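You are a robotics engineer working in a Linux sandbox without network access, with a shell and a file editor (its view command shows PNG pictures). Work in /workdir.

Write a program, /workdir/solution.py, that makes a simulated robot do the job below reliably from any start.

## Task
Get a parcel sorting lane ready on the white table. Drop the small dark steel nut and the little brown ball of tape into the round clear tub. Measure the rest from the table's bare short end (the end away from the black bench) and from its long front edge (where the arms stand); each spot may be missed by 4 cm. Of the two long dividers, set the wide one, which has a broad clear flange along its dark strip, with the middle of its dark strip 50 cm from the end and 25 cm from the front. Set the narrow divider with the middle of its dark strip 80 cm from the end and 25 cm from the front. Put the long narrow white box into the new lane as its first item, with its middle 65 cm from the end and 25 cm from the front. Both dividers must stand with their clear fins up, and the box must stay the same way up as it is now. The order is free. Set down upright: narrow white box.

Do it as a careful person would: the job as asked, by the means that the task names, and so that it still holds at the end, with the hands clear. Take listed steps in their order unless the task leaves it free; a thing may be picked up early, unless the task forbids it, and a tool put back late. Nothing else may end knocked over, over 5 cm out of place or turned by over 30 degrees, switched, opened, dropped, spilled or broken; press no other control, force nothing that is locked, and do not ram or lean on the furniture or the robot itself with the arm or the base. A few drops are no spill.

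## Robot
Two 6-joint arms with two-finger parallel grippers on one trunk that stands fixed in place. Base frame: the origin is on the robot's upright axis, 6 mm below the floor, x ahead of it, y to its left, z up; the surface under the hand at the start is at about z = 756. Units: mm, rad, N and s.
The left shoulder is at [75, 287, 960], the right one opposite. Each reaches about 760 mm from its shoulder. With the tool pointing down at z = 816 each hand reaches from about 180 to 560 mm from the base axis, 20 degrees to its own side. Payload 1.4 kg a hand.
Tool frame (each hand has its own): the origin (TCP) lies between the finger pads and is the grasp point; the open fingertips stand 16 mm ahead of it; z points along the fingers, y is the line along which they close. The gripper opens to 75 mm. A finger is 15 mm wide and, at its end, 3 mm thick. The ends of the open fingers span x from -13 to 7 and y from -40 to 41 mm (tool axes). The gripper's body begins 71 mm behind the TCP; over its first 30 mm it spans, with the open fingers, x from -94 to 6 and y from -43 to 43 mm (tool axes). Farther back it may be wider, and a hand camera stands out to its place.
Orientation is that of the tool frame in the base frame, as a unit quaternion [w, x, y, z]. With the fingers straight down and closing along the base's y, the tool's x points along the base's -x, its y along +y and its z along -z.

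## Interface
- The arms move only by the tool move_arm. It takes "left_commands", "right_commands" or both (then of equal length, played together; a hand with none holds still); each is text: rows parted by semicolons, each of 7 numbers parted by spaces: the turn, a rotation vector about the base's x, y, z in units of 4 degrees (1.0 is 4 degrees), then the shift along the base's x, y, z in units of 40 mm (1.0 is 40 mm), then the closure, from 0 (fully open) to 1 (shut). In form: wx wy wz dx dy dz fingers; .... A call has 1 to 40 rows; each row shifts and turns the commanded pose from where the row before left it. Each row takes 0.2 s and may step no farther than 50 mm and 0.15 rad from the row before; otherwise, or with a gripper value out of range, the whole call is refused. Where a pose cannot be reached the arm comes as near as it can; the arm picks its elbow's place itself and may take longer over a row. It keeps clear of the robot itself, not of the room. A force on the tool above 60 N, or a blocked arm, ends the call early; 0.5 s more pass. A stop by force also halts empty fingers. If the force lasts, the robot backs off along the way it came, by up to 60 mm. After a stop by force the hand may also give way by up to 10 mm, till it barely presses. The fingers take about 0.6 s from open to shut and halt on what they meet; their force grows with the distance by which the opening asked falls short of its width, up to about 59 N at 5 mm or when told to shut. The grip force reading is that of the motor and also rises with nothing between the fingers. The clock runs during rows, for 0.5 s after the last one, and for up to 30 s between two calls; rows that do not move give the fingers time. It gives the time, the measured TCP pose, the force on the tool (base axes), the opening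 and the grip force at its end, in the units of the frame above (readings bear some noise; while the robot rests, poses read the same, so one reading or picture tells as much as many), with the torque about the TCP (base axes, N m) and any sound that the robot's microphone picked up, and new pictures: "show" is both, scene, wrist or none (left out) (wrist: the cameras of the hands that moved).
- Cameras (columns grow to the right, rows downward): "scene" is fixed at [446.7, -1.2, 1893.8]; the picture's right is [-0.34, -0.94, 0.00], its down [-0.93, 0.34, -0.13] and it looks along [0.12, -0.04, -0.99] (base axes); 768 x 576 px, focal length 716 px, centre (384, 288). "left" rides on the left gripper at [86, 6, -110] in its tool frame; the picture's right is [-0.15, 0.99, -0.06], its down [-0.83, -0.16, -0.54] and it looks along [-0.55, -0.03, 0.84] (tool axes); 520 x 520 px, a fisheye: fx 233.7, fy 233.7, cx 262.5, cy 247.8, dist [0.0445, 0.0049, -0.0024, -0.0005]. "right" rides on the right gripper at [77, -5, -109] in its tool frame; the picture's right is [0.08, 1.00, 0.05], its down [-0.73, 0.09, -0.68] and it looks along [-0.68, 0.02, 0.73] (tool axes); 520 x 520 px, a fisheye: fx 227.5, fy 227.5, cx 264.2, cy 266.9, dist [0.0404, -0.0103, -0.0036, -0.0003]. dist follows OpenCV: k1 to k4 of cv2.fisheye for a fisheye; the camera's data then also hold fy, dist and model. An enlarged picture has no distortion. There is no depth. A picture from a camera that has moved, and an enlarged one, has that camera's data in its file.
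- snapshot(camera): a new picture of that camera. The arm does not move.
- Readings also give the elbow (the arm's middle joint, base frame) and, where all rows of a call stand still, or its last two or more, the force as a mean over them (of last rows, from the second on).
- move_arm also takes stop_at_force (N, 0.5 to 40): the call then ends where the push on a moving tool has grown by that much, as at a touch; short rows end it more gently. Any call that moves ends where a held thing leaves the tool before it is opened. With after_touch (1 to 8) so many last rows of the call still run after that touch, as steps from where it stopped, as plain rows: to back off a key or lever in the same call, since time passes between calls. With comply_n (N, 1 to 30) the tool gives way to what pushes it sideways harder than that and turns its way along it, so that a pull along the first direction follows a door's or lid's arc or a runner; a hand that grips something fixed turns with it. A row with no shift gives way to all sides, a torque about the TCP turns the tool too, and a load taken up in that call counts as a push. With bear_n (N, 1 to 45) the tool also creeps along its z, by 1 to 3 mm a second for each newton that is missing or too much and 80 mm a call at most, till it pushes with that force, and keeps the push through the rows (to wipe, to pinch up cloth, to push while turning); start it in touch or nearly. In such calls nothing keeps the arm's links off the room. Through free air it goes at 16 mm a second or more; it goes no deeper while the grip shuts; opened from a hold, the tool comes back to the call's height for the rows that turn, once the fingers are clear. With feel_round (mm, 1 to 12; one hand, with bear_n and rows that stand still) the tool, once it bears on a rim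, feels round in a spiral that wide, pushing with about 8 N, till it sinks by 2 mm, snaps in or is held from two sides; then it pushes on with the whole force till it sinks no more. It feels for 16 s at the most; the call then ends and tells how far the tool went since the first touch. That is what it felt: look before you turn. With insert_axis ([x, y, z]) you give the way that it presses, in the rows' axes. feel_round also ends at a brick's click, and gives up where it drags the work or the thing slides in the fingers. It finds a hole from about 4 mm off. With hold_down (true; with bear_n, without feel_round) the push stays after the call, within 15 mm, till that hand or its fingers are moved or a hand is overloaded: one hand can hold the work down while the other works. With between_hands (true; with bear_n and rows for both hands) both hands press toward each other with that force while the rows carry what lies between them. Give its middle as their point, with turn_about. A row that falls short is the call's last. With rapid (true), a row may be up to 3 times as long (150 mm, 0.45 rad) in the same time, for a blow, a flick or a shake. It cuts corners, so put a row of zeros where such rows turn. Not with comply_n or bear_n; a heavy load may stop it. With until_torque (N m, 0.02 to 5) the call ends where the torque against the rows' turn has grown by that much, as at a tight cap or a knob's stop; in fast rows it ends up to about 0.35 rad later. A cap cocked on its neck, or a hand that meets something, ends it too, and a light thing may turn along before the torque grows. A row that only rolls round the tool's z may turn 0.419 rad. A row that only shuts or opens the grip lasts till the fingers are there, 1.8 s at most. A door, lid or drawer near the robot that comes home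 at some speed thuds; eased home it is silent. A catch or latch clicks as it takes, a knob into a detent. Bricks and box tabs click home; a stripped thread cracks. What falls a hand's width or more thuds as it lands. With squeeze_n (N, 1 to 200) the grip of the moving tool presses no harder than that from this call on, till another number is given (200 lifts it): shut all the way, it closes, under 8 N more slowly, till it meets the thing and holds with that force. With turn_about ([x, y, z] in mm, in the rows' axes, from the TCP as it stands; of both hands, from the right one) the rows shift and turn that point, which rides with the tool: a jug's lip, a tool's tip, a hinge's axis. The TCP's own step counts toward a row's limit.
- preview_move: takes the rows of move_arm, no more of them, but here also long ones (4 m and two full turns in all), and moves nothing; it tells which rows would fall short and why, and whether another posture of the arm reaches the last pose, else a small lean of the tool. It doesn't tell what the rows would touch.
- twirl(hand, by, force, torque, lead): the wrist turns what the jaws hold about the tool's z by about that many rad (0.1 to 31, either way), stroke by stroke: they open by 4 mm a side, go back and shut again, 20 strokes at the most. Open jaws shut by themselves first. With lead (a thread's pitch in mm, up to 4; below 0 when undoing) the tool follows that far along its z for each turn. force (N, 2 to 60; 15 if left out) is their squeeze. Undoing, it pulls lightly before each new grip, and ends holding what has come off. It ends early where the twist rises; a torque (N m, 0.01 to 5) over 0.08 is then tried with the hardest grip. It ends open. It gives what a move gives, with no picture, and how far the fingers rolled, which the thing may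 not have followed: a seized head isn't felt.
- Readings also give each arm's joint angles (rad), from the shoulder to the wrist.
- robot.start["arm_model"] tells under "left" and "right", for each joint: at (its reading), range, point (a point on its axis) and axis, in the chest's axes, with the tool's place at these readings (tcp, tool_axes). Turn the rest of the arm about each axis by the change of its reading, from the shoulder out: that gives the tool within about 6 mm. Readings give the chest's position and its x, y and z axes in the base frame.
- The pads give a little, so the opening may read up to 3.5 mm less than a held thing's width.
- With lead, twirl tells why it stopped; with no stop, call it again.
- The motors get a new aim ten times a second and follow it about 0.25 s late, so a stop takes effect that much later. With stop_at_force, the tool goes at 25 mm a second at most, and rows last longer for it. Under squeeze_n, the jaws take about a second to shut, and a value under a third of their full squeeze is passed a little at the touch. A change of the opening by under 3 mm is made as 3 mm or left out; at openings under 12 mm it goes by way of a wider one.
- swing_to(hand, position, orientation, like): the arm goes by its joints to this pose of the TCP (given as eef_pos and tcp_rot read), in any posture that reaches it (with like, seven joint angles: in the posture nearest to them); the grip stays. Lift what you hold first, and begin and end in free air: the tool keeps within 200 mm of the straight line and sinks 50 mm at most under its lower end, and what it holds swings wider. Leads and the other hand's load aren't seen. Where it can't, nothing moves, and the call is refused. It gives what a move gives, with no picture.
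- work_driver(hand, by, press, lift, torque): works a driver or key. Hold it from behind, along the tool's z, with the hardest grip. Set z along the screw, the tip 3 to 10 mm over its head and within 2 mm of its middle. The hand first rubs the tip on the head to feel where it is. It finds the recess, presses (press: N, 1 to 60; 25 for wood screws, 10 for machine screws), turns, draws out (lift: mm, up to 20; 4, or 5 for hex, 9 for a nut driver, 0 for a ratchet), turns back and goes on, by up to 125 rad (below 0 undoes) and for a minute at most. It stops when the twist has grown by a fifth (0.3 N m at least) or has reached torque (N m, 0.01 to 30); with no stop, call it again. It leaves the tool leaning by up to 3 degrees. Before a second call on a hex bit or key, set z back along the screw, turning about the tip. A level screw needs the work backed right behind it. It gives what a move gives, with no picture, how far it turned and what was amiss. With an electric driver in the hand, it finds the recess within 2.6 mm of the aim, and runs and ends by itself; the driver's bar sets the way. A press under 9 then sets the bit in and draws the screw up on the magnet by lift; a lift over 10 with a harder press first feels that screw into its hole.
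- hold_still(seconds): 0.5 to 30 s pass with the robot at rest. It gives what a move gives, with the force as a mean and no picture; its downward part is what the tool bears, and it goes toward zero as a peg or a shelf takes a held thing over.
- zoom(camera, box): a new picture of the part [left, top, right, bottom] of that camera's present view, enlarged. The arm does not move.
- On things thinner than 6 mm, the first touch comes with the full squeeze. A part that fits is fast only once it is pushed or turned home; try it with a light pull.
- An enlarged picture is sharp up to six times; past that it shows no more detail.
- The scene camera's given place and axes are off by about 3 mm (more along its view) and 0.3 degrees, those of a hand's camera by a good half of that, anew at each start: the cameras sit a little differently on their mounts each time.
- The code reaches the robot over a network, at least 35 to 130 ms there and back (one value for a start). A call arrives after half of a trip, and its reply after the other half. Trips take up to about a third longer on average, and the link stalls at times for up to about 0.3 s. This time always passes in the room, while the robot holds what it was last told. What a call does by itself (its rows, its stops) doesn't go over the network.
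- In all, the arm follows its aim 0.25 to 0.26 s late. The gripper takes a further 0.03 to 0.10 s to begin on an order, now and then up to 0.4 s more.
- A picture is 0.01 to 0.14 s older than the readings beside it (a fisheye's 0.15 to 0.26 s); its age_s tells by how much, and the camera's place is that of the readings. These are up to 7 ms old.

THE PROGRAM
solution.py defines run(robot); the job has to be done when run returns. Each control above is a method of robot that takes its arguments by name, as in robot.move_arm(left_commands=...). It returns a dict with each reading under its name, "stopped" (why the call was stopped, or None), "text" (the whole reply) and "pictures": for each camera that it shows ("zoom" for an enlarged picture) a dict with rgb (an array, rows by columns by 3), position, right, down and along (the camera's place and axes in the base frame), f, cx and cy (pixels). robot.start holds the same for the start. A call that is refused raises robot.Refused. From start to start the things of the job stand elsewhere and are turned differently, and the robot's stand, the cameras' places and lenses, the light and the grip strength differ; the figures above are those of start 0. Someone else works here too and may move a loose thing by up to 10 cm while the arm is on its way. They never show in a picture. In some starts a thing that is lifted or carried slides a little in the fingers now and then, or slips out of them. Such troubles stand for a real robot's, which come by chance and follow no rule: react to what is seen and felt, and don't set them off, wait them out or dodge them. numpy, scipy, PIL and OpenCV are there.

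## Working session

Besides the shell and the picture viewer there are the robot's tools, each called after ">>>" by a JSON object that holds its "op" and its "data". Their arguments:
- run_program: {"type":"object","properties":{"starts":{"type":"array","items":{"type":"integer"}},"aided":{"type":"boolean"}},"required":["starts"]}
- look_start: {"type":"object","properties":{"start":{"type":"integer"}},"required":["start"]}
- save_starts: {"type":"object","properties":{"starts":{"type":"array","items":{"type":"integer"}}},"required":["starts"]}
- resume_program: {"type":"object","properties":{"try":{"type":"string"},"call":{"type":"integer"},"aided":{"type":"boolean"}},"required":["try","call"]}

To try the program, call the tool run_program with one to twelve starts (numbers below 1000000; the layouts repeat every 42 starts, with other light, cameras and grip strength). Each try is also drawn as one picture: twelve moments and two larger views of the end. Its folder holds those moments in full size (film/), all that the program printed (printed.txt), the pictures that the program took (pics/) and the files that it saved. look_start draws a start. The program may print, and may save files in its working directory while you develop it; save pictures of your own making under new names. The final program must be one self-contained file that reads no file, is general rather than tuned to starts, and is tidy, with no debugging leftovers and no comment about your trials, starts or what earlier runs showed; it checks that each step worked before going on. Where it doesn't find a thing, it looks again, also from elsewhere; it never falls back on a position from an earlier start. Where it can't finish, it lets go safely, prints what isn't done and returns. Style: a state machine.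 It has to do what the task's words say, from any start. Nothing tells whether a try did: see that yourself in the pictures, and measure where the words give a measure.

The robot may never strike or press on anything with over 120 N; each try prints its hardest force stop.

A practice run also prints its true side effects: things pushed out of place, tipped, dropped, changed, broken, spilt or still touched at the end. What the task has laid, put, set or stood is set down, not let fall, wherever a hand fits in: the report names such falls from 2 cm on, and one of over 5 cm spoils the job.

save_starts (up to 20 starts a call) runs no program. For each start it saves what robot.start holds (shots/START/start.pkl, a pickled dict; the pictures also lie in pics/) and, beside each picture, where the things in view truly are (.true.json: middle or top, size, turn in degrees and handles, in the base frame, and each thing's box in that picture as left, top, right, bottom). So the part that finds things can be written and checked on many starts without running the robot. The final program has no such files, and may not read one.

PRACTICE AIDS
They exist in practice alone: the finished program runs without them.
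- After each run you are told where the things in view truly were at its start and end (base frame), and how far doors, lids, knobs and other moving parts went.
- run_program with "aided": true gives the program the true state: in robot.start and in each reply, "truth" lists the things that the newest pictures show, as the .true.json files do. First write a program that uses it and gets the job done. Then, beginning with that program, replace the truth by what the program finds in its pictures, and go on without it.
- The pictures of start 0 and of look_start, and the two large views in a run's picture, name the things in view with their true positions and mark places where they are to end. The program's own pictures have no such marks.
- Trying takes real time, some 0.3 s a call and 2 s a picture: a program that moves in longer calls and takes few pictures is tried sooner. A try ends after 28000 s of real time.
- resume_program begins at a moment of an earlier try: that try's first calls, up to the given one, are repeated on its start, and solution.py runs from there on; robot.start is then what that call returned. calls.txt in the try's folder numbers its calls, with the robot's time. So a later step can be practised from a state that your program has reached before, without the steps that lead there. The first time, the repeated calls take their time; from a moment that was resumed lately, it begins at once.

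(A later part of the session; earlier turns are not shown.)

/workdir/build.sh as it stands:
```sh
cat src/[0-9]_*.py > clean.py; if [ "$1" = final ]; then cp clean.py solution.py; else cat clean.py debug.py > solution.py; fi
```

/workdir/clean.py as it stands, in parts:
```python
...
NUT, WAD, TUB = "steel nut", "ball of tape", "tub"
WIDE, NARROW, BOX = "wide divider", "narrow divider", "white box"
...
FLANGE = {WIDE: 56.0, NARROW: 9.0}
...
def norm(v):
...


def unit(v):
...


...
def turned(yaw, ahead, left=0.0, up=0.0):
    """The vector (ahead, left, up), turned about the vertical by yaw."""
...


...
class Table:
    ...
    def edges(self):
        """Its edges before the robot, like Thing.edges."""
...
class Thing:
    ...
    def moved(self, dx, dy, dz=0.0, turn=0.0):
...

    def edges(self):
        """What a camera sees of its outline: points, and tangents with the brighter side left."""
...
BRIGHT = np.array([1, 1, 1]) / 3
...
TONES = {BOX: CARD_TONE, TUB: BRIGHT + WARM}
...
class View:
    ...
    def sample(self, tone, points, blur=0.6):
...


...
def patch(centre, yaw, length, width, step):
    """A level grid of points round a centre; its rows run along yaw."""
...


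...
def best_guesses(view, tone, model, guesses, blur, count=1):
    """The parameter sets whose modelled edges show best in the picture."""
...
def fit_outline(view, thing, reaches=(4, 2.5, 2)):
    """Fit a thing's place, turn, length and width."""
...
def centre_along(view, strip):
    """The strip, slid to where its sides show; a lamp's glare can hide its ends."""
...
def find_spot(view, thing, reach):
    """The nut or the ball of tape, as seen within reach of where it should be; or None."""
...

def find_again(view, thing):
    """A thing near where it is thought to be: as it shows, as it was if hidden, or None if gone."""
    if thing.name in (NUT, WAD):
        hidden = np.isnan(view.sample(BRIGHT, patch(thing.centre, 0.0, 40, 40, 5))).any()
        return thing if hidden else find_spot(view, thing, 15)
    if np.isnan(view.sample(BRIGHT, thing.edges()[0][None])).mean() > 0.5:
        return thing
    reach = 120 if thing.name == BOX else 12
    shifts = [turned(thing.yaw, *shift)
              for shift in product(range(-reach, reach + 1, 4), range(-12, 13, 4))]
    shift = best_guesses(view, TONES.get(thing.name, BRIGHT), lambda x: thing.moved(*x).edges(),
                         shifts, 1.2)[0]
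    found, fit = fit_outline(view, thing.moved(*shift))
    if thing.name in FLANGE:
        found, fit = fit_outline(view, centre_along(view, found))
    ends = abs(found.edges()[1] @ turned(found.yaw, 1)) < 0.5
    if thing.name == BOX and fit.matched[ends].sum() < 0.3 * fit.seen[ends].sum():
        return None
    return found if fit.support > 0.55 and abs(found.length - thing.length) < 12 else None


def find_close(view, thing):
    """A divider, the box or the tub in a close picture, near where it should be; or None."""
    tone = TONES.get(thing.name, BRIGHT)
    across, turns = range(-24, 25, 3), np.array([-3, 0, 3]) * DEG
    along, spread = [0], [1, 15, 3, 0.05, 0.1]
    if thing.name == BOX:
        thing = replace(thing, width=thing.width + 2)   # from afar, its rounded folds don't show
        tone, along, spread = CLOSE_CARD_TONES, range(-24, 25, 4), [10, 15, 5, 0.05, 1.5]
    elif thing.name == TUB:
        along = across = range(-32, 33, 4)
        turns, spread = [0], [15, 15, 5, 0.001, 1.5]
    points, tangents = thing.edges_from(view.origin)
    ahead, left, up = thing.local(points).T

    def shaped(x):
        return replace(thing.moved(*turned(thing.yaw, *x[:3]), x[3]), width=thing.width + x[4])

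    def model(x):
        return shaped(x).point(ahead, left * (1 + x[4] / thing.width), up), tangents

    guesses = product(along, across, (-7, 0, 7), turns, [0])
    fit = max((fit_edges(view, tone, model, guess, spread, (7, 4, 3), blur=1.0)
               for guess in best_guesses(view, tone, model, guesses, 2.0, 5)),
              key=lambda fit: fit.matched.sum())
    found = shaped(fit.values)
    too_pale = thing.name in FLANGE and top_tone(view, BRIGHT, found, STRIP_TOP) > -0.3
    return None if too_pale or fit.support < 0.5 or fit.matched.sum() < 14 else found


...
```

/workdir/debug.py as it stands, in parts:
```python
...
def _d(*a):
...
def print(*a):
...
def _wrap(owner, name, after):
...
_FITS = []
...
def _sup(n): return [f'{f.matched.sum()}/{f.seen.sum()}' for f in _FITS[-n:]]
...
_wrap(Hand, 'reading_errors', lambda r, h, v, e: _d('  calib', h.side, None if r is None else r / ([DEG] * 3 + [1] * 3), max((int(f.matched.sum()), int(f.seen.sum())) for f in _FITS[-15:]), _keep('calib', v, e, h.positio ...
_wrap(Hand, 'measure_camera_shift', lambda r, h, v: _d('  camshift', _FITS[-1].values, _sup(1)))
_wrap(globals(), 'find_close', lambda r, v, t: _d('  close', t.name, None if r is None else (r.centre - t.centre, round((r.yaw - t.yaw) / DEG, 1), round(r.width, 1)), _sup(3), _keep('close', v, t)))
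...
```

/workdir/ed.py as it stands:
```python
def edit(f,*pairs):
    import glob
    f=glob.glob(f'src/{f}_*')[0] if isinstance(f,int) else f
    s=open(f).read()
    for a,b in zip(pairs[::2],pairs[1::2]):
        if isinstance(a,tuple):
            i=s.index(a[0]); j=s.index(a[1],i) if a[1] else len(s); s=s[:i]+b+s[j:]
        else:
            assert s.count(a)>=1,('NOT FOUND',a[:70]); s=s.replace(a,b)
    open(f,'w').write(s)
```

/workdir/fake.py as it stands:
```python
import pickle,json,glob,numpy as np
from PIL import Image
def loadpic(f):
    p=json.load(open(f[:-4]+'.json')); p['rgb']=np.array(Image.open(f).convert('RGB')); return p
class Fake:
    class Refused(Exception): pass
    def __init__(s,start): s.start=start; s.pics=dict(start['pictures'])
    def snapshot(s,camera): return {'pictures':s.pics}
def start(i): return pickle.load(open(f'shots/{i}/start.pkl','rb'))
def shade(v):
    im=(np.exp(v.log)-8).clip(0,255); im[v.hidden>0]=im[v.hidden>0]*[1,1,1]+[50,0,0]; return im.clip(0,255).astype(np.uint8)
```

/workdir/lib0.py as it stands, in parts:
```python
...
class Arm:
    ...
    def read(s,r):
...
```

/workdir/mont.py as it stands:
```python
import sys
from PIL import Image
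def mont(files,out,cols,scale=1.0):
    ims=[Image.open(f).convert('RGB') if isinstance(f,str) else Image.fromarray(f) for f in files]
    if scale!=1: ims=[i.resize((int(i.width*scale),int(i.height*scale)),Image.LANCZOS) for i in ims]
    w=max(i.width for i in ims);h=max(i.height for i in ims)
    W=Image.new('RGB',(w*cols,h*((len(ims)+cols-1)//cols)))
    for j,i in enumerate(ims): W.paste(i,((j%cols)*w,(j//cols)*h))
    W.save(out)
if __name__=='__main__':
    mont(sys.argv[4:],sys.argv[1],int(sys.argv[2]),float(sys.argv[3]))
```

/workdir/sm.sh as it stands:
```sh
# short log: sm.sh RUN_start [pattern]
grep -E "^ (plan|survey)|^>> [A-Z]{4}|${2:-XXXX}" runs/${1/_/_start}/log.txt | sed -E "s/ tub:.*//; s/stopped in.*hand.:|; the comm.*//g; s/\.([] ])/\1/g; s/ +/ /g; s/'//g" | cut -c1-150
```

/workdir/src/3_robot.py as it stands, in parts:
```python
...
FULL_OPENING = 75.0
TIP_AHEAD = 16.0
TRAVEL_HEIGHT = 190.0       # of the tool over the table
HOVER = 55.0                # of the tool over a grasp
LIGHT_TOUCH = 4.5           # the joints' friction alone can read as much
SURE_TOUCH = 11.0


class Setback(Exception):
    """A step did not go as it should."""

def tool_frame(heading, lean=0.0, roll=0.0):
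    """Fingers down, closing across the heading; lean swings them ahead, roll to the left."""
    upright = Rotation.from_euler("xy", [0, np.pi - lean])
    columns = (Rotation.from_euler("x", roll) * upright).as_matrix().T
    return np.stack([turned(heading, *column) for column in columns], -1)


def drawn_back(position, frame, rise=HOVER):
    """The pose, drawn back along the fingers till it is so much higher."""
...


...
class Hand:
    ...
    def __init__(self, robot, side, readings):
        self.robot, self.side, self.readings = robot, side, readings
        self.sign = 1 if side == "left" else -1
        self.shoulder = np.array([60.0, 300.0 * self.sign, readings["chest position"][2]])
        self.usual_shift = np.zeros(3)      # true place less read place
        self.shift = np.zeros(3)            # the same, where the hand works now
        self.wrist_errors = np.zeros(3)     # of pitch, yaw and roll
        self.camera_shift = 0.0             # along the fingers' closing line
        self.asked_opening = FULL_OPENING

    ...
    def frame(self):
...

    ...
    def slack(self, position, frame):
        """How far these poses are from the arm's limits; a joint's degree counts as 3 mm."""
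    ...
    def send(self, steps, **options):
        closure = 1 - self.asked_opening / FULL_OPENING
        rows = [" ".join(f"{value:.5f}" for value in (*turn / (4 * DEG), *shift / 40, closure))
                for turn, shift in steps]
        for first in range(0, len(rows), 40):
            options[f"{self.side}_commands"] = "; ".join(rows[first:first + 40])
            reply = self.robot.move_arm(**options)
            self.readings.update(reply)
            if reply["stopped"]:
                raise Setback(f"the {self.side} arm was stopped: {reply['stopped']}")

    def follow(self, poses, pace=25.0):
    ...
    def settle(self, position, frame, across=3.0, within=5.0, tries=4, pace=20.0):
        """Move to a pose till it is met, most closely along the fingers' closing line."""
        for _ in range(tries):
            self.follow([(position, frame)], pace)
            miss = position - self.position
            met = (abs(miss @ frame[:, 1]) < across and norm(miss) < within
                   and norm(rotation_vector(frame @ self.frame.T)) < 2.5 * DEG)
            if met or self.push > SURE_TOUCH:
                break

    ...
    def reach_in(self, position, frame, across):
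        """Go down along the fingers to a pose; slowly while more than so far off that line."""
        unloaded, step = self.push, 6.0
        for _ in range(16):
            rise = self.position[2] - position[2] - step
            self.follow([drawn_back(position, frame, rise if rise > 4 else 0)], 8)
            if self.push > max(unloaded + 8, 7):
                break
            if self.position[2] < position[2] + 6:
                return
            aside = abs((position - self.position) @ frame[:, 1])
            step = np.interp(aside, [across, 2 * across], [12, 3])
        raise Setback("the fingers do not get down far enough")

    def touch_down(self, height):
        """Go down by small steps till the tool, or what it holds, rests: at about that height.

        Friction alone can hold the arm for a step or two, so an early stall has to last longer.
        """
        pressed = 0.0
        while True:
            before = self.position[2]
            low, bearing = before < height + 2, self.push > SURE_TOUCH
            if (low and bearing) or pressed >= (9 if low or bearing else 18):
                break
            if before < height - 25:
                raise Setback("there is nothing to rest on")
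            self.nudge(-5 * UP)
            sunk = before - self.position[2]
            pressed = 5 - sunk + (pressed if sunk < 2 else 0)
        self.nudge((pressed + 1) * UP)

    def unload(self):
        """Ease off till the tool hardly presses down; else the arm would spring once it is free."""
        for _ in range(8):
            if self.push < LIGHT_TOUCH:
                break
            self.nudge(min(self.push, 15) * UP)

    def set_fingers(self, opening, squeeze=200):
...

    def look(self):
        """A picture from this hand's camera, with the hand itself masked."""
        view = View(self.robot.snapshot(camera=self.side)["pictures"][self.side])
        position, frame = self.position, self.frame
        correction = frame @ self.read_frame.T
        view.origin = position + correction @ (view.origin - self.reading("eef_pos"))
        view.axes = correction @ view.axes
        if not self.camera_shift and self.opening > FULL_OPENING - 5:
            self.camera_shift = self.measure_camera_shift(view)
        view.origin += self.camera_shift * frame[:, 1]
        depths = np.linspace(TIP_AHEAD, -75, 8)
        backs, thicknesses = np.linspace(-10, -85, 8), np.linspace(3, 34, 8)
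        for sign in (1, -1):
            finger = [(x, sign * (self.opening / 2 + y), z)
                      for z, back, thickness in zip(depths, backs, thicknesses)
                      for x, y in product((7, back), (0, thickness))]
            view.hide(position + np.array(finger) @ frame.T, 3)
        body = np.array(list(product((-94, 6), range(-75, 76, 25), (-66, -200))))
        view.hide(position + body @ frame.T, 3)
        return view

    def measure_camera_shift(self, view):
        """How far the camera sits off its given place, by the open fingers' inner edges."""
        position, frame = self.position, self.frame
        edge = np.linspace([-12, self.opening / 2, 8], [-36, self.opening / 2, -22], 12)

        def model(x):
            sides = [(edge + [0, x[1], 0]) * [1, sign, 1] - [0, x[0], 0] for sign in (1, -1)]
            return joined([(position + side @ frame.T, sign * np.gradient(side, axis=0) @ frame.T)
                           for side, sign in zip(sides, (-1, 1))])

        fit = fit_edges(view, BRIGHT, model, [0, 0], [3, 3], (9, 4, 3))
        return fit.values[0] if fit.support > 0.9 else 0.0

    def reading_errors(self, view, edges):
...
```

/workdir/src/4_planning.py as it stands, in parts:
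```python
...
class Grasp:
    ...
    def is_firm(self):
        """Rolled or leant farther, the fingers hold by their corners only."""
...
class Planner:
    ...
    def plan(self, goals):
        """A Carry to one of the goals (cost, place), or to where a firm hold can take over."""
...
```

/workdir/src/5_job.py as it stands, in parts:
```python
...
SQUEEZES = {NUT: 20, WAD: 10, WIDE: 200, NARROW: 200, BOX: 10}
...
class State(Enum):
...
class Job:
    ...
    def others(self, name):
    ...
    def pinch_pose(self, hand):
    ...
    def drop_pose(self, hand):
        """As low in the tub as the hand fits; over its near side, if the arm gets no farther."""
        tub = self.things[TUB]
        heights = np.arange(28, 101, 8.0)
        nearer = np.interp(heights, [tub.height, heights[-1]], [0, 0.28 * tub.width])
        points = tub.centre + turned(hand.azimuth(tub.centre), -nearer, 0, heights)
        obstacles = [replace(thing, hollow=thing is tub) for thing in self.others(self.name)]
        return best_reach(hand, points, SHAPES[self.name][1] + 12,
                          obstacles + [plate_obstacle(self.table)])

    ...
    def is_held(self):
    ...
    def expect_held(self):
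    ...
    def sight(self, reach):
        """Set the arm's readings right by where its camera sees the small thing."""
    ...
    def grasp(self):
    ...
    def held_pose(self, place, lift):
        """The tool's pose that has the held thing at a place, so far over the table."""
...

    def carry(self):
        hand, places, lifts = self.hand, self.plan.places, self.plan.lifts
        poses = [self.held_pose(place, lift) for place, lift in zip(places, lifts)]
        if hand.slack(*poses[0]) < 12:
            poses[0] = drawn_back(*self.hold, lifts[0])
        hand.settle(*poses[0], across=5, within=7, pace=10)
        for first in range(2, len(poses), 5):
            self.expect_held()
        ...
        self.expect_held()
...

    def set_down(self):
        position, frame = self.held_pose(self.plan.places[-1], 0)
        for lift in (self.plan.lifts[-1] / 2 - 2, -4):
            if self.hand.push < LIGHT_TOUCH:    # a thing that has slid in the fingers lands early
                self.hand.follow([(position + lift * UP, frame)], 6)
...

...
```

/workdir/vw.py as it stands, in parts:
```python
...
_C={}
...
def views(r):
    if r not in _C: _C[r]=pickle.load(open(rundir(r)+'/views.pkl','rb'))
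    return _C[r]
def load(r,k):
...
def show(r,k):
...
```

```bash
cd /workdir && python - <<'EOF'
from vw import *
ims=[show('019_87',k) for k in (6,7,9,13,17)]
L=open('runs/019_start111/log.txt').read().split('\n')
import re
ks=[int(re.findall(r'\[v(\d+)\]',L[i-1])[0]) for i,l in enumerate(L) if 'fingers 0' in l and 'spot ball' in L[i-1]]
ims+=[show('019_111',k) for k in ks[:3]]
mont(ims,'view/a.png',4,0.55)
EOF
bash sm.sh 019_111 "spot ball|fingers 0" | grep -vE "survey|plan|>>" | head -18 | tr '\n' ' '
```

```text
 fingers 0 -> 12.2 19.3 [589.2 -86.4 768.7]  spot ball of tape [12.8 8.6 0 ] [v11]  spot ball of tape [-22.1 -7.4 0 ] [v12]  spot ball of tape [0 0 0] [v13]  spot ball of tape [ 0.4 -0.9 0 ] [v14]  fingers 0 -> 16.0 12.2 [632.8 -31.8 767.5]  fingers 0 -> 0.0 15.8 [597.2 -48.9 779.7]  spot ball of tape [15.5 10 0 ] [v15]  spot ball of tape [-25 -9.6 0 ] [v16]  spot ball of tape [-0.4 0.9 0 ] [v17]  fingers 0 -> 0.0 37.8 [637.9 -29.7 767.5]  spot ball of tape [17.8 13.8 0 ] [v19]  spot ball of tape [-21.1 -9.5 0 ] [v20]  spot ball of tape [-5.7 -3.9 0 ] [v21]  spot ball of tape [ 0.9 -1.8 0 ] [v22]  fingers 0 -> 0.0 37.7 [653.9 -14.3 767.4]  spot ball of tape [17.8 11.5 0 ] [v24]  spot ball of tape [-25.8 -10.6 0 ] [v25] 
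```

View /workdir/view/a.png

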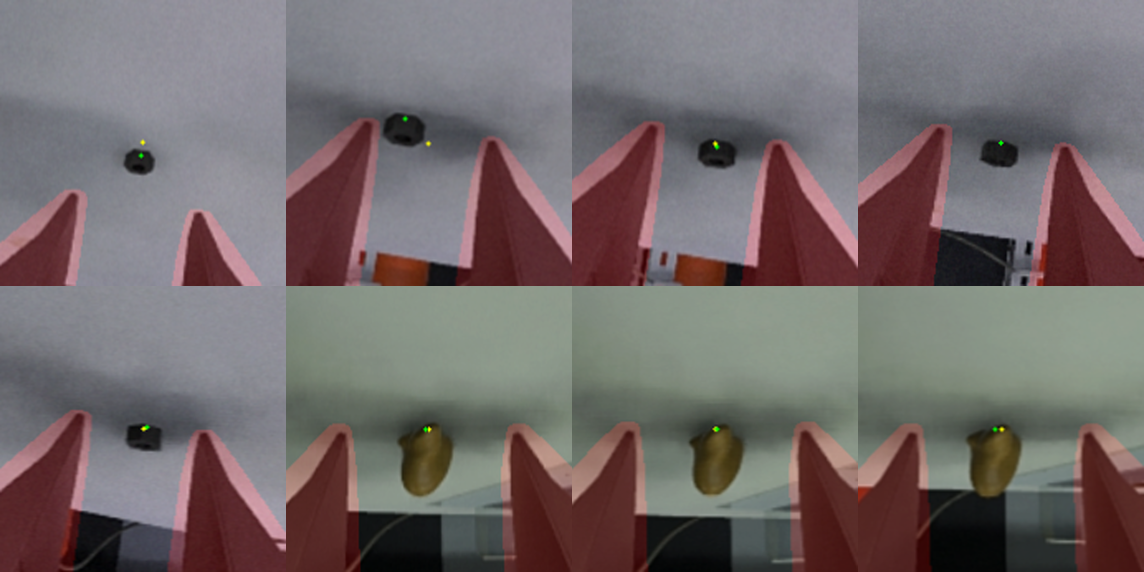

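```bash
cd /workdir && python - <<'EOF'
from ed import edit
edit(4,'''        position = point - frame @ [-1, 0, TIP_AHEAD - 3]
''','''        corner = np.interp(lean, [0, 30], [-1, 6])      # leaning fingers grip with their low corner
        position = point - frame @ [corner, 0, TIP_AHEAD - 2]
''')
edit(5,'''        _, position, frame = self.pinch_pose(hand)
''','''        _, position, frame = self.pinch_pose(hand)
        position -= AIMS[len(self.tried[self.name]) % len(AIMS)] * frame[:, 0]
''','''        for _ in range(3):
            hand.settle(position + 30''','''        for _ in range(4):
            hand.settle(position + 30''','self.sight(20)','self.sight(30)',
'''PLAY = 18.0 ''','''AIMS = (0, 0, 5, -5)        # how far beyond a small thing the fingers go, from miss to miss
PLAY = 18.0 ''')
EOF
sh build.sh; awk 'length>100{print FILENAME":"FNR": "$0}' src/*.py; grep -B14 "PINCH: the fingers, 0" runs/016_start70/log.txt | grep -E "spot|fingers|nudge [0-9]"; bash sm.sh 016_70 | head -3 | sed -E 's/wide.*tub//'; grep -B8 "PINCH: the fingers came" runs/019_start87/log.txt | cut -c1-110 | sed -E 's/ +/ /g'
```

```text
  spot steel nut [1.8 2.8 0. ] [v6]
   nudge 19.700000000000045 [ 465.1 -180.2  763.3] F [ 4.6 -0.2  3.7]
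  spot steel nut [5.1 3.9 0. ] [v7]
   fingers 0 -> 0.0 33.6 [ 461.  -183.6  760.4]
>> PINCH: the fingers, 0.0 mm apart, do not hold the steel nut
 survey 49.6 [294 337]6 ball [545 325]6 steel[532 288]6
>> PINCH: the fingers, 0.0 mm apart, do not hold the steel nut
 survey 82.2 [294 337]6 ball [545 325]6 steel[528 282]6
 spot steel nut [27.3 -4.4 0. ] [v23]
 follow r 1 [ 670. -126.8 792.7] err [-1. -4.1 -2.1] [-0.6 -0.3 -1.2] w 41.7 F [-11. -4.6 1.6] 
 follow r 1 [ 670. -126.8 792.7] err [ 0.5 0.5 -0.1] [-0. 0. -0.3] w 41.6 F [ 6.7 2.9 -0.4] 
 follow r 1 [ 670. -126.8 770.7] err [ 0.1 0.5 19.7] [-0.6 0.2 0.4] w 41.5 F [-4.7 -1.9 6.3] 
 follow r 1 [ 670. -126.8 762.7] err [ 0.5 -0.6 26. ] [-1.5 -0.1 0.3] w 41.1 F [-6.6 -1.7 13.6] 
 nudge -5.0 [ 671.6 -127.6 788.9] F [-6.8 -1.6 14.4]
 nudge -5.0 [ 671.3 -127.1 788.4] F [-3.6 0.4 17.1]
 nudge 10.699999999999932 [ 670.1 -126.9 788.6] F [-1.5 1.8 14.2]
>> PINCH: the fingers came down on something
```

>>> {"op": "run_program", "data": {"starts": [87,111,129,153,107,133,114]}}

```text
start 87: the program ran to its end; ended at 363 s after 215 calls; force stops 0; side effects: none; picture: runs/020_start87/film.png
truly, at the start (base frame, mm): clear tub middle [631.0, -422.0, 792.0], turned -108.0 degrees; tape wad middle [411.0, -158.0, 765.0], turned -86.0 degrees; wide lane divider middle [486.0, 85.0, 779.0], turned -98.0 degrees; third lane top [570.0, -161.0, 756.0], turned -86.0 degrees; narrow white box middle [641.0, 343.0, 797.0], turned 92.0 degrees; second lane edge top [491.0, -26.0, 756.0], turned -86.0 degrees; lane divider middle [527.0, 235.0, 779.0], turned -86.0 degrees; second lane top [591.0, 122.0, 756.0], turned -86.0 degrees
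truly, at the end (base frame, mm): steel nut middle [640.0, -432.0, 762.0], turned -131.0 degrees; clear tub middle [631.0, -422.0, 792.0], turned -107.0 degrees; tape wad middle [661.0, -424.0, 769.0], turned -64.0 degrees; wide lane divider middle [517.0, -160.0, 779.0], turned -86.0 degrees; third lane top [570.0, -161.0, 756.0], turned -86.0 degrees; narrow white box middle [506.0, -3.0, 797.0], turned 94.0 degrees; lane divider middle [493.0, 149.0, 779.0], turned -86.0 degrees; second lane top [591.0, 122.0, 756.0], turned -86.0 degrees
wide [512. 252.]-0 narro[801. 249.]0 white[644. 252.]-0 tub[216. 348.]-4 tub:['ball of tape', 'steel nut'] [1, 1, 1, 2, 1] cpu 27

start 111: the program ran to its end; ended at 436 s after 286 calls; force stops 0; side effects: none; picture: runs/020_start111/film.png
truly, at the start (base frame, mm): steel nut middle [595.0, -88.0, 761.0], turned -52.0 degrees; clear tub middle [600.0, -308.0, 794.0], turned -85.0 degrees; tape wad middle [638.0, -32.0, 767.0], turned 92.0 degrees; wide lane divider middle [625.0, 108.0, 781.0], turned -88.0 degrees; third lane top [534.0, -169.0, 758.0], turned -84.0 degrees; narrow white box middle [525.0, 417.0, 801.0], turned 155.0 degrees; second lane edge top [449.0, -37.0, 758.0], turned -84.0 degrees; lane divider middle [546.0, 233.0, 781.0], turned -84.0 degrees; second lane top [542.0, 114.0, 758.0], turned -84.0 degrees
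truly, at the end (base frame, mm): steel nut middle [589.0, -297.0, 765.0], turned -127.0 degrees; clear tub middle [600.0, -308.0, 794.0], turned -85.0 degrees; tape wad middle [591.0, -315.0, 772.0], turned 104.0 degrees; wide lane divider middle [478.0, -180.0, 781.0], turned -84.0 degrees; third lane top [534.0, -169.0, 758.0], turned -84.0 degrees; narrow white box middle [471.0, -3.0, 801.0], turned 97.0 degrees; lane divider middle [445.0, 141.0, 781.0], turned -84.0 degrees; second lane top [542.0, 114.0, 758.0], turned -84.0 degrees
SET_DOWN: there is nothing to rest on
RECOVER: there is nothing to rest on
SET_DOWN: there is nothing to rest on
RECOVER: there is nothing to rest on
wide [501. 246.]-0 narro[800. 252.]-0 white[651. 252.]0 tub[334. 355.]-6 tub:['ball of tape', 'steel nut'] [1, 1, 2, 2, 1] cpu 30

start 129: the program ran to its end; ended at 396 s after 239 calls; force stops 0; side effects: none; picture: runs/020_start129/film.png
truly, at the start (base frame, mm): clear tub middle [631.0, -422.0, 792.0], turned -108.0 degrees; tape wad middle [410.0, -158.0, 765.0], turned -86.0 degrees; wide lane divider middle [486.0, 85.0, 779.0], turned -98.0 degrees; third lane top [570.0, -161.0, 756.0], turned -86.0 degrees; narrow white box middle [642.0, 343.0, 797.0], turned 92.0 degrees; second lane edge top [491.0, -26.0, 756.0], turned -86.0 degrees; lane divider middle [527.0, 235.0, 779.0], turned -86.0 degrees; second lane top [591.0, 121.0, 756.0], turned -86.0 degrees
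truly, at the end (base frame, mm): steel nut middle [637.0, -428.0, 762.0], turned -131.0 degrees; clear tub middle [631.0, -422.0, 792.0], turned -107.0 degrees; tape wad middle [626.0, -407.0, 769.0], turned -89.0 degrees; wide lane divider middle [517.0, -161.0, 779.0], turned -86.0 degrees; third lane top [570.0, -161.0, 756.0], turned -86.0 degrees; narrow white box middle [505.0, -2.0, 797.0], turned 93.0 degrees; lane divider middle [492.0, 152.0, 779.0], turned -86.0 degrees; second lane top [591.0, 121.0, 756.0], turned -86.0 degrees
DROP: the right arm was stopped: stopped in row 6 (right hand): the held thing left the tool; the commanded pose is now the measured one
SET_DOWN: there is nothing to rest on
RECOVER: there is nothing to rest on
wide [511. 252.]0 narro[803. 248.]-0 white[645. 251.]179 tub[216. 348.]-4 tub:['ball of tape', 'steel nut'] [1, 1, 1, 2, 1] cpu 27

start 153: the program ran to its end; ended at 574 s after 348 calls; force stops 0; side effects: none; picture: runs/020_start153/film.png
truly, at the start (base frame, mm): steel nut middle [595.0, -88.0, 761.0], turned -52.0 degrees; clear tub middle [600.0, -308.0, 794.0], turned -85.0 degrees; tape wad middle [638.0, -31.0, 767.0], turned 91.0 degrees; wide lane divider middle [625.0, 108.0, 781.0], turned -88.0 degrees; third lane top [534.0, -169.0, 758.0], turned -84.0 degrees; narrow white box middle [525.0, 417.0, 801.0], turned 155.0 degrees; second lane edge top [449.0, -37.0, 758.0], turned -84.0 degrees; lane divider middle [546.0, 233.0, 781.0], turned -84.0 degrees; second lane top [542.0, 114.0, 758.0], turned -84.0 degrees
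truly, at the end (base frame, mm): steel nut middle [603.0, -310.0, 765.0], turned -98.0 degrees; clear tub middle [600.0, -308.0, 794.0], turned -85.0 degrees; tape wad middle [562.0, -312.0, 767.0], turned -86.0 degrees; wide lane divider middle [482.0, -176.0, 781.0], turned -84.0 degrees; third lane top [534.0, -169.0, 758.0], turned -84.0 degrees; narrow white box middle [465.0, -6.0, 801.0], turned 96.0 degrees; second lane edge top [449.0, -37.0, 758.0], turned -84.0 degrees; lane divider middle [445.0, 145.0, 781.0], turned -84.0 degrees; second lane top [542.0, 114.0, 758.0], turned -84.0 degrees
PINCH: the fingers, 0.0 mm apart, do not hold the steel nut
PINCH: the fingers, 0.8 mm apart, do not hold the steel nut
PINCH: the fingers, 0.0 mm apart, do not hold the steel nut
PINCH: the fingers, 0.0 mm apart, do not hold the ball of tape
PINCH: the fingers, 0.6 mm apart, do not hold the ball of tape
PINCH: the fingers, 0.1 mm apart, do not hold the ball of tape
wide [503. 250.]-0 narro[803. 249.]-0 white[647. 251.]-0 tub[332. 353.]-6 tub:['ball of tape', 'steel nut'] [4, 4, 2, 1, 1] cpu 39

start 107: the program ran to its end; ended at 583 s after 357 calls; force stops 0; side effects: none; picture: runs/020_start107/film.png
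truly, at the start (base frame, mm): steel nut middle [646.0, -81.0, 748.0], turned 155.0 degrees; clear tub middle [613.0, -270.0, 780.0], turned -49.0 degrees; tape wad middle [328.0, -33.0, 754.0], turned 175.0 degrees; wide lane divider middle [418.0, 125.0, 768.0], turned -98.0 degrees; third lane top [573.0, -178.0, 744.0], turned -86.0 degrees; narrow white box middle [443.0, 404.0, 788.0], turned 132.0 degrees; second lane edge top [494.0, -43.0, 744.0], turned -86.0 degrees; lane divider middle [463.0, 272.0, 768.0], turned -86.0 degrees; second lane top [594.0, 104.0, 744.0], turned -86.0 degrees
truly, at the end (base frame, mm): steel nut middle [608.0, -274.0, 751.0], turned -149.0 degrees; clear tub middle [613.0, -270.0, 780.0], turned -49.0 degrees; tape wad middle [650.0, -265.0, 756.0], turned 126.0 degrees; wide lane divider middle [527.0, -131.0, 768.0], turned 94.0 degrees; third lane top [573.0, -178.0, 744.0], turned -86.0 degrees; narrow white box middle [512.0, -15.0, 788.0], turned 94.0 degrees; lane divider middle [497.0, 139.0, 768.0], turned 94.0 degrees; second lane top [594.0, 104.0, 744.0], turned -86.0 degrees
PINCH: the fingers, 0.0 mm apart, do not hold the steel nut
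PINCH: the fingers, 0.0 mm apart, do not hold the steel nut
PINCH: the fingers, 0.3 mm apart, do not hold the steel nut
GRASP: the white box is not where it was
GRASP: the white box is not where it was
GRASP: the white box is not where it was
GRASP: the white box is not where it was
GRASP: the white box is not where it was
GRASP: the white box is not where it was
wide [501. 261.]180 narro[798. 249.]-180 white[646. 254.]-0 tub[384. 338.]-4 tub:['ball of tape', 'steel nut'] [4, 1, 2, 7, 2] cpu 46

start 133: the program ran to its end; ended at 321 s after 199 calls; force stops 0; side effects: none; picture: runs/020_start133/film.png
truly, at the start (base frame, mm): steel nut middle [656.0, -136.0, 746.0], turned -28.0 degrees; clear tub middle [691.0, -356.0, 783.0], turned 171.0 degrees; tape wad middle [516.0, -139.0, 754.0], turned 147.0 degrees; wide lane divider middle [543.0, 66.0, 767.0], turned -71.0 degrees; third lane top [561.0, -167.0, 743.0], turned -86.0 degrees; narrow white box middle [662.0, 391.0, 786.0], turned 16.0 degrees; second lane edge top [481.0, -32.0, 743.0], turned -86.0 degrees; lane divider middle [587.0, 234.0, 767.0], turned -86.0 degrees; second lane top [580.0, 115.0, 743.0], turned -86.0 degrees
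truly, at the end (base frame, mm): steel nut middle [685.0, -374.0, 751.0], turned -75.0 degrees; clear tub middle [683.0, -362.0, 783.0], turned 167.0 degrees; tape wad middle [705.0, -344.0, 754.0], turned -150.0 degrees; wide lane divider middle [512.0, -170.0, 767.0], turned -86.0 degrees; third lane top [561.0, -167.0, 743.0], turned -86.0 degrees; narrow white box middle [684.0, 397.0, 786.0], turned 15.0 degrees; second lane edge top [481.0, -32.0, 743.0], turned -86.0 degrees; lane divider middle [486.0, 150.0, 767.0], turned -86.0 degrees; second lane top [580.0, 115.0, 743.0], turned -86.0 degrees
CARRY: the left arm was stopped: stopped in row 4 (left hand): the held thing left the tool; the commanded pose is now the measured one
white box: NOT DONE, 436 mm from its spot
wide [505. 254.]-0 narro[802. 251.]-0 tub[274. 410.]-5 white[1030.  464.]102 tub:['ball of tape', 'steel nut'] [1, 1, 1, 1, 1] cpu 45

start 114: the program ran to its end; ended at 321 s after 196 calls; force stops 0; side effects: none; picture: runs/020_start114/film.png
truly, at the start (base frame, mm): steel nut middle [659.0, -153.0, 750.0], turned 156.0 degrees; clear tub middle [602.0, -449.0, 784.0], turned 123.0 degrees; tape wad middle [536.0, -66.0, 756.0], turned 54.0 degrees; wide lane divider middle [618.0, 64.0, 771.0], turned -87.0 degrees; third lane top [523.0, -246.0, 747.0], turned -88.0 degrees; narrow white box middle [533.0, 349.0, 787.0], turned 30.0 degrees; second lane edge top [448.0, -108.0, 747.0], turned -88.0 degrees; lane divider middle [614.0, 156.0, 771.0], turned -88.0 degrees; second lane top [553.0, 36.0, 747.0], turned -88.0 degrees
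truly, at the end (base frame, mm): steel nut middle [601.0, -448.0, 754.0], turned 131.0 degrees; clear tub middle [602.0, -449.0, 784.0], turned 123.0 degrees; tape wad middle [638.0, -454.0, 760.0], turned -35.0 degrees; wide lane divider middle [479.0, -260.0, 771.0], turned -88.0 degrees; third lane top [523.0, -246.0, 747.0], turned -88.0 degrees; narrow white box middle [477.0, -68.0, 787.0], turned 92.0 degrees; second lane edge top [448.0, -108.0, 747.0], turned -88.0 degrees; lane divider middle [458.0, 71.0, 771.0], turned -88.0 degrees; second lane top [553.0, 36.0, 747.0], turned -88.0 degrees
Looking for the table's bare end
wide [498. 259.]-0 narro[806. 251.]-0 white[659. 262.]-180 tub[276. 376.]-2 tub:['ball of tape', 'steel nut'] [1, 1, 1, 1, 1] cpu 25
```

```bash
cd /workdir && cut_() { cut -c1-120 | sed -E 's/ +/ /g; s/\] \[[^]]*\] w/] w/; s/follow . [0-9]+ //'; }; for r in 111 129; do grep -m1 -B11 "SET_DOWN" runs/020_start$r/log.txt | cut_; done; grep -E "again white|plan wh" runs/020_start107/log.txt | head -7 | cut_; grep -B7 -A2 "CARRY" runs/020_start133/log.txt | cut_; grep "plan wh" runs/020_start133/log.txt
```

```text
 nudge -5.0 [463.2 -2.1 834. ] F [ 1.8 -1.1 10.2]
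 nudge -5.0 [463.5 -2.5 830.6] F [-9. 7.7 7.9]
 nudge -5.0 [463.7 -2. 829.8] F [-1.9 2.4 10.6]
 nudge -5.0 [465. -2. 824.7] F [-1.3 0.8 10. ]
 nudge -5.0 [466.2 -2.7 818.7] F [-1.3 0.9 8.2]
 nudge -5.0 [466.6 -2.9 816.8] F [-1.7 1.6 10. ]
 nudge -5.0 [467.4 -3.2 810.8] F [-3.4 2.5 9. ]
 nudge -5.0 [468. -3.7 807.9] F [-2.2 1.7 9.7]
 nudge -5.0 [468.5 -3.9 802.3] F [-2.1 1.5 9.8]
 nudge -5.0 [469.8 -4.6 796.1] F [-2.3 1.3 9.7]
 nudge -5.0 [470.6 -4.3 792.4] F [-1.3 0.6 10.6]
>> SET_DOWN: there is nothing to rest on
 nudge -5.0 [509.7 1.6 832.4] F [-1.2 -0.4 7.7]
 nudge -5.0 [510.7 1.3 830.1] F [-2.4 -0.3 9.5]
 nudge -5.0 [511.2 1. 829.2] F [-2. -0.2 10.5]
 nudge -5.0 [514.2 -0.1 824.3] F [-2.2 1.1 9.8]
 nudge -5.0 [515.7 -0.9 820.7] F [-2.9 2.3 8.8]
 nudge -5.0 [517.3 -1.5 817.1] F [-3.8 -0.1 10.1]
 nudge -5.0 [519.6 -2.5 811.4] F [-1.1 -0.1 9.5]
 nudge -5.0 [520.1 -2.6 808.8] F [-3.1 0.9 10.7]
 nudge -5.0 [521.5 -3.1 805. ] F [-3.1 -0.1 9.7]
 nudge -5.0 [523.1 -3.5 800. ] F [-2.6 1.5 9.5]
 nudge -5.0 [523.9 -4.1 796.5] F [-2.3 0.5 10.7]
>> SET_DOWN: there is nothing to rest on
 again white box [47.3 42. 0. ] ['54/70'] [v28]
 again white box [47.4 42.1 0. ] ['50/67'] [v29]
 again white box [47.4 42.1 0. ] ['53/69'] [v32]
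 again white box [47.4 42.1 0. ] ['50/67'] [v33]
 again white box [47.3 42.1 0. ] ['44/60'] [v34]
 again white box [47.5 42.2 0. ] ['45/61'] [v35]
 plan white box left turn 0 back 0 lean 28 roll 0 n 32 to [650. 250.] lift 72.0 72.0
 [638.2 394.6 838.7] err [-0.7 0. 2.3] w 75.0 F [-2.7 0.1 0.7] 
 [641.9 395.6 829. ] err [-1.3 -0. -2.4] w 75.0 F [-8.1 -1.5 0. ] 
 [646.1 396.8 818.3] err [-1.7 -0.6 1.4] w 75.0 F [-4.9 0.1 0.7] 
 [649.8 397.9 808.7] err [-1.6 -1.3 -4.7] w 75.0 F [-1.9 0.2 0.5] 
 [649.8 397.9 808.7] err [-1. -1.1 -6.2] w 75.0 F [-1.7 -0.9 0.7] 
 [649.8 397.9 808.7] err [ 1.1 -0.5 3. ] w 75.0 F [-1.3 0.1 0.7] 
 fingers 0 -> 72.0 6.3 [651. 397.4 811. ]
>> CARRY: the left arm was stopped: stopped in row 4 (left hand): the held thing left the tool; the commanded pose is no
 fingers 0 -> 59.1 6.4 [637.5 394.8 820.8]
 nudge -5.0 [637.4 394.8 820.4] F [-4.1 0.2 2.7]
 plan white box left turn 0 back 0 lean 0 roll -22 n 7 to [1050.   360.3] lift 22.0 22.0
```

```bash
cd /workdir && cat > t24.py <<'EOF'
from vw import *
import os,vw
R=[os.path.basename(p).replace('_start','_') for p in sorted(glob.glob('runs/0[12]?_*')) if os.path.exists(p+'/views.pkl') and p>'runs/013']
out={'left':[],'right':[]}; ims=[]
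for r in R:
    res={'left':[],'right':[]}
    for k,x in enumerate(views(r)):
        if x[0]!='calib': continue
        _,v,(e,p,f,side)=load(r,k); v.hidden[:]=0
        tip=p+f@[7,0,16]; out_=unit(np.cross(f[:,1],tip-v.origin))
        offs=np.arange(-10,10.1,.25); two=[]
        for s in (1,-1):
            P=tip+offs[:,None,None]*out_+(s*(37.5+np.arange(0,4.1,.5)))[:,None]*f[:,1]
            pr=v.sample(BRIGHT,P).min(1); d=pr[8:]-pr[:-8]; two.append(offs[4+d.argmax()])
        res[side].append(two)
        if r in('020_87','020_153','020_107','020_111') and k==3:
            P=tip+offs[::-1,None,None]*out_+(np.arange(28,50,.25))[:,None]*f[:,1]; g=np.exp(v.sample(BRIGHT,P)); ims.append(cv2.resize(np.dstack([g]*3).astype(np.uint8),None,fx=2,fy=2))
    for s in res: out[s].append((r,np.median(res[s]),np.ptp(np.mean(res[s],1)),np.mean(res[s][0])))
    vw._C.clear()
for s in out:
    m=np.array([o[1] for o in out[s]]); print(s,m.mean().round(2),m.std().round(2),'ptp',np.percentile([o[2] for o in out[s]],[50,90,100]),'first',np.abs(m-[o[3] for o in out[s]]).max())
print([(o[0],float(o[1].round(1))) for o in out['right'] if o[0]>'019' or o[0]=='016_70'])
mont(ims,'view/a.png',4)
EOF
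python t24.py
```

```text
left -1.84 1.19 ptp [0.5 2.5 6.5] first 5.0
right -1.47 1.22 ptp [0.2 0.7 3.4] first 3.125
[('016_70', -1.8), ('019_103', -2.2), ('019_111', 0.0), ('019_113', -0.8), ('019_118', -1.0), ('019_128', -1.5), ('019_131', 0.5), ('019_138', -1.1), ('019_87', 1.8), ('020_107', -2.2), ('020_111', 0.0), ('020_114', -1.0), ('020_129', -2.2), ('020_133', -1.2), ('020_153', -3.0), ('020_87', 1.8)]
```

View /workdir/view/a.png

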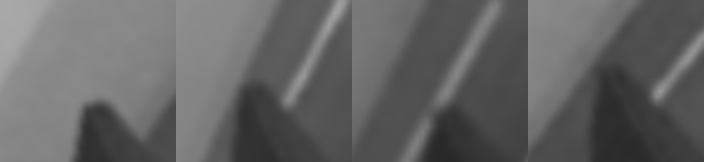

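```bash
cd /workdir && python - <<'EOF'
from ed import edit
edit(4,'''        corner = np.interp(lean, [0, 30], [-1, 6])      # leaning fingers grip with their low corner
        position = point - frame @ [corner, 0, TIP_AHEAD - 2]
''','''        position = point - frame @ [0, 0, TIP_AHEAD - 3]
''')
edit(3,'''LIGHT_TOUCH = 4.5           # the joints' friction alone can read as much
SURE_TOUCH = 11.0
''','''LIGHT_PUSH, SURE_PUSH, HARD_PUSH = 4.5, 7.0, 11.0   # the joints' friction can read as a light one
''','''TRAVEL_HEIGHT = 190.0 ''','''TIP_CORNER = np.array([5.5, 0.0, 15.4])     # where a fingertip ends, to the hand's camera
TRAVEL_HEIGHT = 190.0 ''',
'if met or self.push > SURE_TOUCH:','if met or self.push > HARD_PUSH:','max(unloaded + 8, 7)','max(unloaded + 8, SURE_PUSH)',
'''            low, bearing = before < height + 2, self.push > SURE_TOUCH
            if (low and bearing) or pressed >= (9 if low or bearing else 18):
                break
''','''            low = before < height + 2
            stalled = pressed >= (9 if low or self.push > HARD_PUSH else 18)
            if stalled or (low and self.push > SURE_PUSH):
                break
''','self.push < LIGHT_TOUCH','self.push < LIGHT_PUSH',
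'''def tool_frame(''','''class Slip(Setback):
    """The fingers closed in on the way."""


def tool_frame(''',
'''                raise Setback(f"the {self.side} arm was stopped: {reply['stopped']}")
''','''                kind = Slip if "left the tool" in reply["stopped"] else Setback
                raise kind(f"the {self.side} arm was {reply['stopped']}")
''',
'''        self.camera_shift = 0.0             # along the fingers' closing line
''','''        self.camera_shifts = []             # of the camera on its bracket, as measured so far
''',
'''        if not self.camera_shift and self.opening > FULL_OPENING - 5:
            self.camera_shift = self.measure_camera_shift(view)
        view.origin += self.camera_shift * frame[:, 1]
''','''        if self.opening > FULL_OPENING - 5:
            self.camera_shifts += self.measure_camera_shifts(view)
        view.origin += frame @ np.median(self.camera_shifts or [np.zeros(3)], axis=0)
''','''    def measure_camera_shift(self, view):
        """How far the camera sits off its given place, by the open fingers' inner edges."""''',
'''    def measure_camera_shifts(self, view):
        """How far the camera sits off its given place, by each open finger's inner edge and tip."""''',
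'''        return fit.values[0] if fit.support > 0.9 else 0.0
''','''        if fit.support < 0.9:
            return []
        sideways, spread = np.array([0.0, 1.0, 0.0]), self.opening / 2 + fit.values[1]
        shift = fit.values[0] * sideways
        outward = unit(np.cross(sideways, TIP_CORNER - (view.origin - position) @ frame))
        offsets = np.arange(-7, 7.1, 0.25)[:, None, None] * outward
        shifts = []
        for sign in (1, -1):
            tip = TIP_CORNER - shift + sign * (spread + np.arange(0, 4, 0.5))[:, None] * sideways
            darkest = view.sample(BRIGHT, position + (tip + offsets) @ frame.T).min(1)
            shifts.append(shift - offsets[4 + np.argmax(darkest[8:] - darkest[:-8]), 0])
        return shifts
''')
edit(2,('def find_again(','def find_close('),'''def find_along(view, thing, reach):
    """A divider, the box or the tub, slid by no more than reach along its length; or None."""
    shifts = [turned(thing.yaw, *shift)
              for shift in product(range(-reach, reach + 1, 4), range(-12, 13, 4))]
    shift = best_guesses(view, TONES.get(thing.name, BRIGHT), lambda x: thing.moved(*x).edges(),
                         shifts, 1.2)[0]
    found, fit = fit_outline(view, thing.moved(*shift))
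    if thing.name in FLANGE:
        found, fit = fit_outline(view, centre_along(view, found))
    ends = abs(found.edges()[1] @ turned(found.yaw, 1)) < 0.5
    if thing.name == BOX and fit.matched[ends].sum() < 0.3 * fit.seen[ends].sum():
        return None
    return found if fit.support > 0.55 and abs(found.length - thing.length) < 12 else None


def find_again(view, thing):
    """A thing near where it is thought to be: as it shows, as it was if hidden, or None if gone."""
    if thing.name in (NUT, WAD):
        hidden = np.isnan(view.sample(BRIGHT, patch(thing.centre, 0.0, 40, 40, 5))).any()
        return thing if hidden else find_spot(view, thing, 15)
    hidden_part = np.isnan(view.sample(BRIGHT, thing.edges()[0][None])).mean()
    if hidden_part > 0.5:
        return thing
    return find_along(view, thing, 120 if thing.name == BOX and hidden_part < 0.1 else 12)


''')
edit(5,'self.hand.push < LIGHT_TOUCH:    #','self.hand.push < LIGHT_PUSH:     #',
('    def carry(','    def set_down('),'''    def keeping_hold(self, move, *poses, **options):
        """Make a move.  A box that swings into line with slanted fingers reads as a slip."""
        try:
            move(*poses, **options)
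        except Slip:
            self.hand.set_fingers(0, SQUEEZES[self.name])
            if self.plan.grasp.is_firm() or not self.is_held():
                raise
            move(*poses, **options)
        self.expect_held()

    def carry(self):
        hand, places, lifts = self.hand, self.plan.places, self.plan.lifts
        poses = [self.held_pose(place, lift) for place, lift in zip(places, lifts)]
        if hand.slack(*poses[0]) < 12:
            poses[0] = drawn_back(*self.hold, lifts[0])
        pace = 15 if self.name == BOX else 24
        self.keeping_hold(hand.settle, *poses[0], across=5, within=7, pace=10)
        for first in range(2, len(poses), 5):
            self.things[self.name] = places[first]
            self.keeping_hold(hand.follow, poses[first:first + 5], pace=pace)
        self.things[self.name] = places[-1]
        self.keeping_hold(hand.settle, *poses[-1], tries=3, pace=10)
        return State.SET_DOWN

''','''        obstacles = [replace(thing, hollow=thing is tub) for thing in self.others(self.name)]
''','''        wall = replace(tub, height=tub.height + 6, hollow=True)     # the arm may hang lower
        obstacles = [wall if thing is tub else thing for thing in self.others(self.name)]
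''')
edit('debug.py',"""_wrap(Hand, 'measure_camera_shift', lambda r, h, v: _d('  camshift', _FITS[-1].values, _sup(1)))""","""_wrap(Hand, 'measure_camera_shifts', lambda r, h, v: _d('  camshift', h.side, r, _sup(1)))""")
EOF
sh build.sh; awk 'length>100{print FILENAME":"FNR": "$0}' src/*.py; python - <<'EOF'
from vw import *
import os,vw
for r in [os.path.basename(p).replace('_start','_') for p in sorted(glob.glob('runs/0[12]?_*')) if os.path.exists(p+'/views.pkl') and p>'runs/015']:
    s=''
    for k,x in enumerate(views(r)):
        if x[0]=='again' and x[2][0]['name']==BOX:
            _,v,a=load(r,k); h=np.isnan(v.sample(BRIGHT,a[0].edges()[0][None])).mean()
            if h>=.1 or r=='020_107': f=find_again(v,a[0]); s+=f' {k}:h{h:.2f}:{None if f is None else round(norm(f.centre-a[0].centre))}'
    if s: print(r,s)
    vw._C.clear()
EOF
grep -E "^ plan" runs/020_start107/log.txt | cut -c1-100 | uniq | head -8;  bash sm.sh 020_107 | grep -B2 -m1 "plan white" | head -2
```

```text
015_34  24:h0.17:6
015_39  13:h0.27:13
016_34  26:h0.17:9
016_61  27:h0.25:18
016_65  28:h0.44:11
020_107  28:h0.37:0 29:h0.40:0 32:h0.37:0 33:h0.39:0 34:h0.48:0 35:h0.48:0
 plan wide divider left turn 0 back 0 lean 0 roll 0 n 10 to [692. 175.] lift 22.0 22.0
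 plan wide divider right turn 3 back 0 lean 15 roll 0 n 24 to [500. 250.] lift 22.0 22.0
 plan narrow divider left turn 0 back 40 lean 28 roll 0 n 13 to [875. 390.] lift 22.0 22.0
 plan narrow divider left turn 0 back 80 lean 15 roll 0 n 13 to [875. 390.] lift 22.0 22.0
 plan narrow divider left turn 0 back 40 lean 28 roll 0 n 13 to [875. 390.] lift 22.0 22.0
 plan narrow divider left turn 0 back 80 lean 15 roll 0 n 13 to [875. 390.] lift 22.0 22.0
 plan narrow divider left turn 0 back 120 lean 0 roll 0 n 13 to [875. 390.] lift 22.0 22.0
 plan white box left turn 0 back 0 lean 28 roll 0 n 32 to [650. 250.] lift 72.0 72.0
>> GRASP: the white box is not where it was
 survey 426.4 wide [501 261]180 narro[940 225]-0 white[1071 212]38 tub[384 338]-4
```

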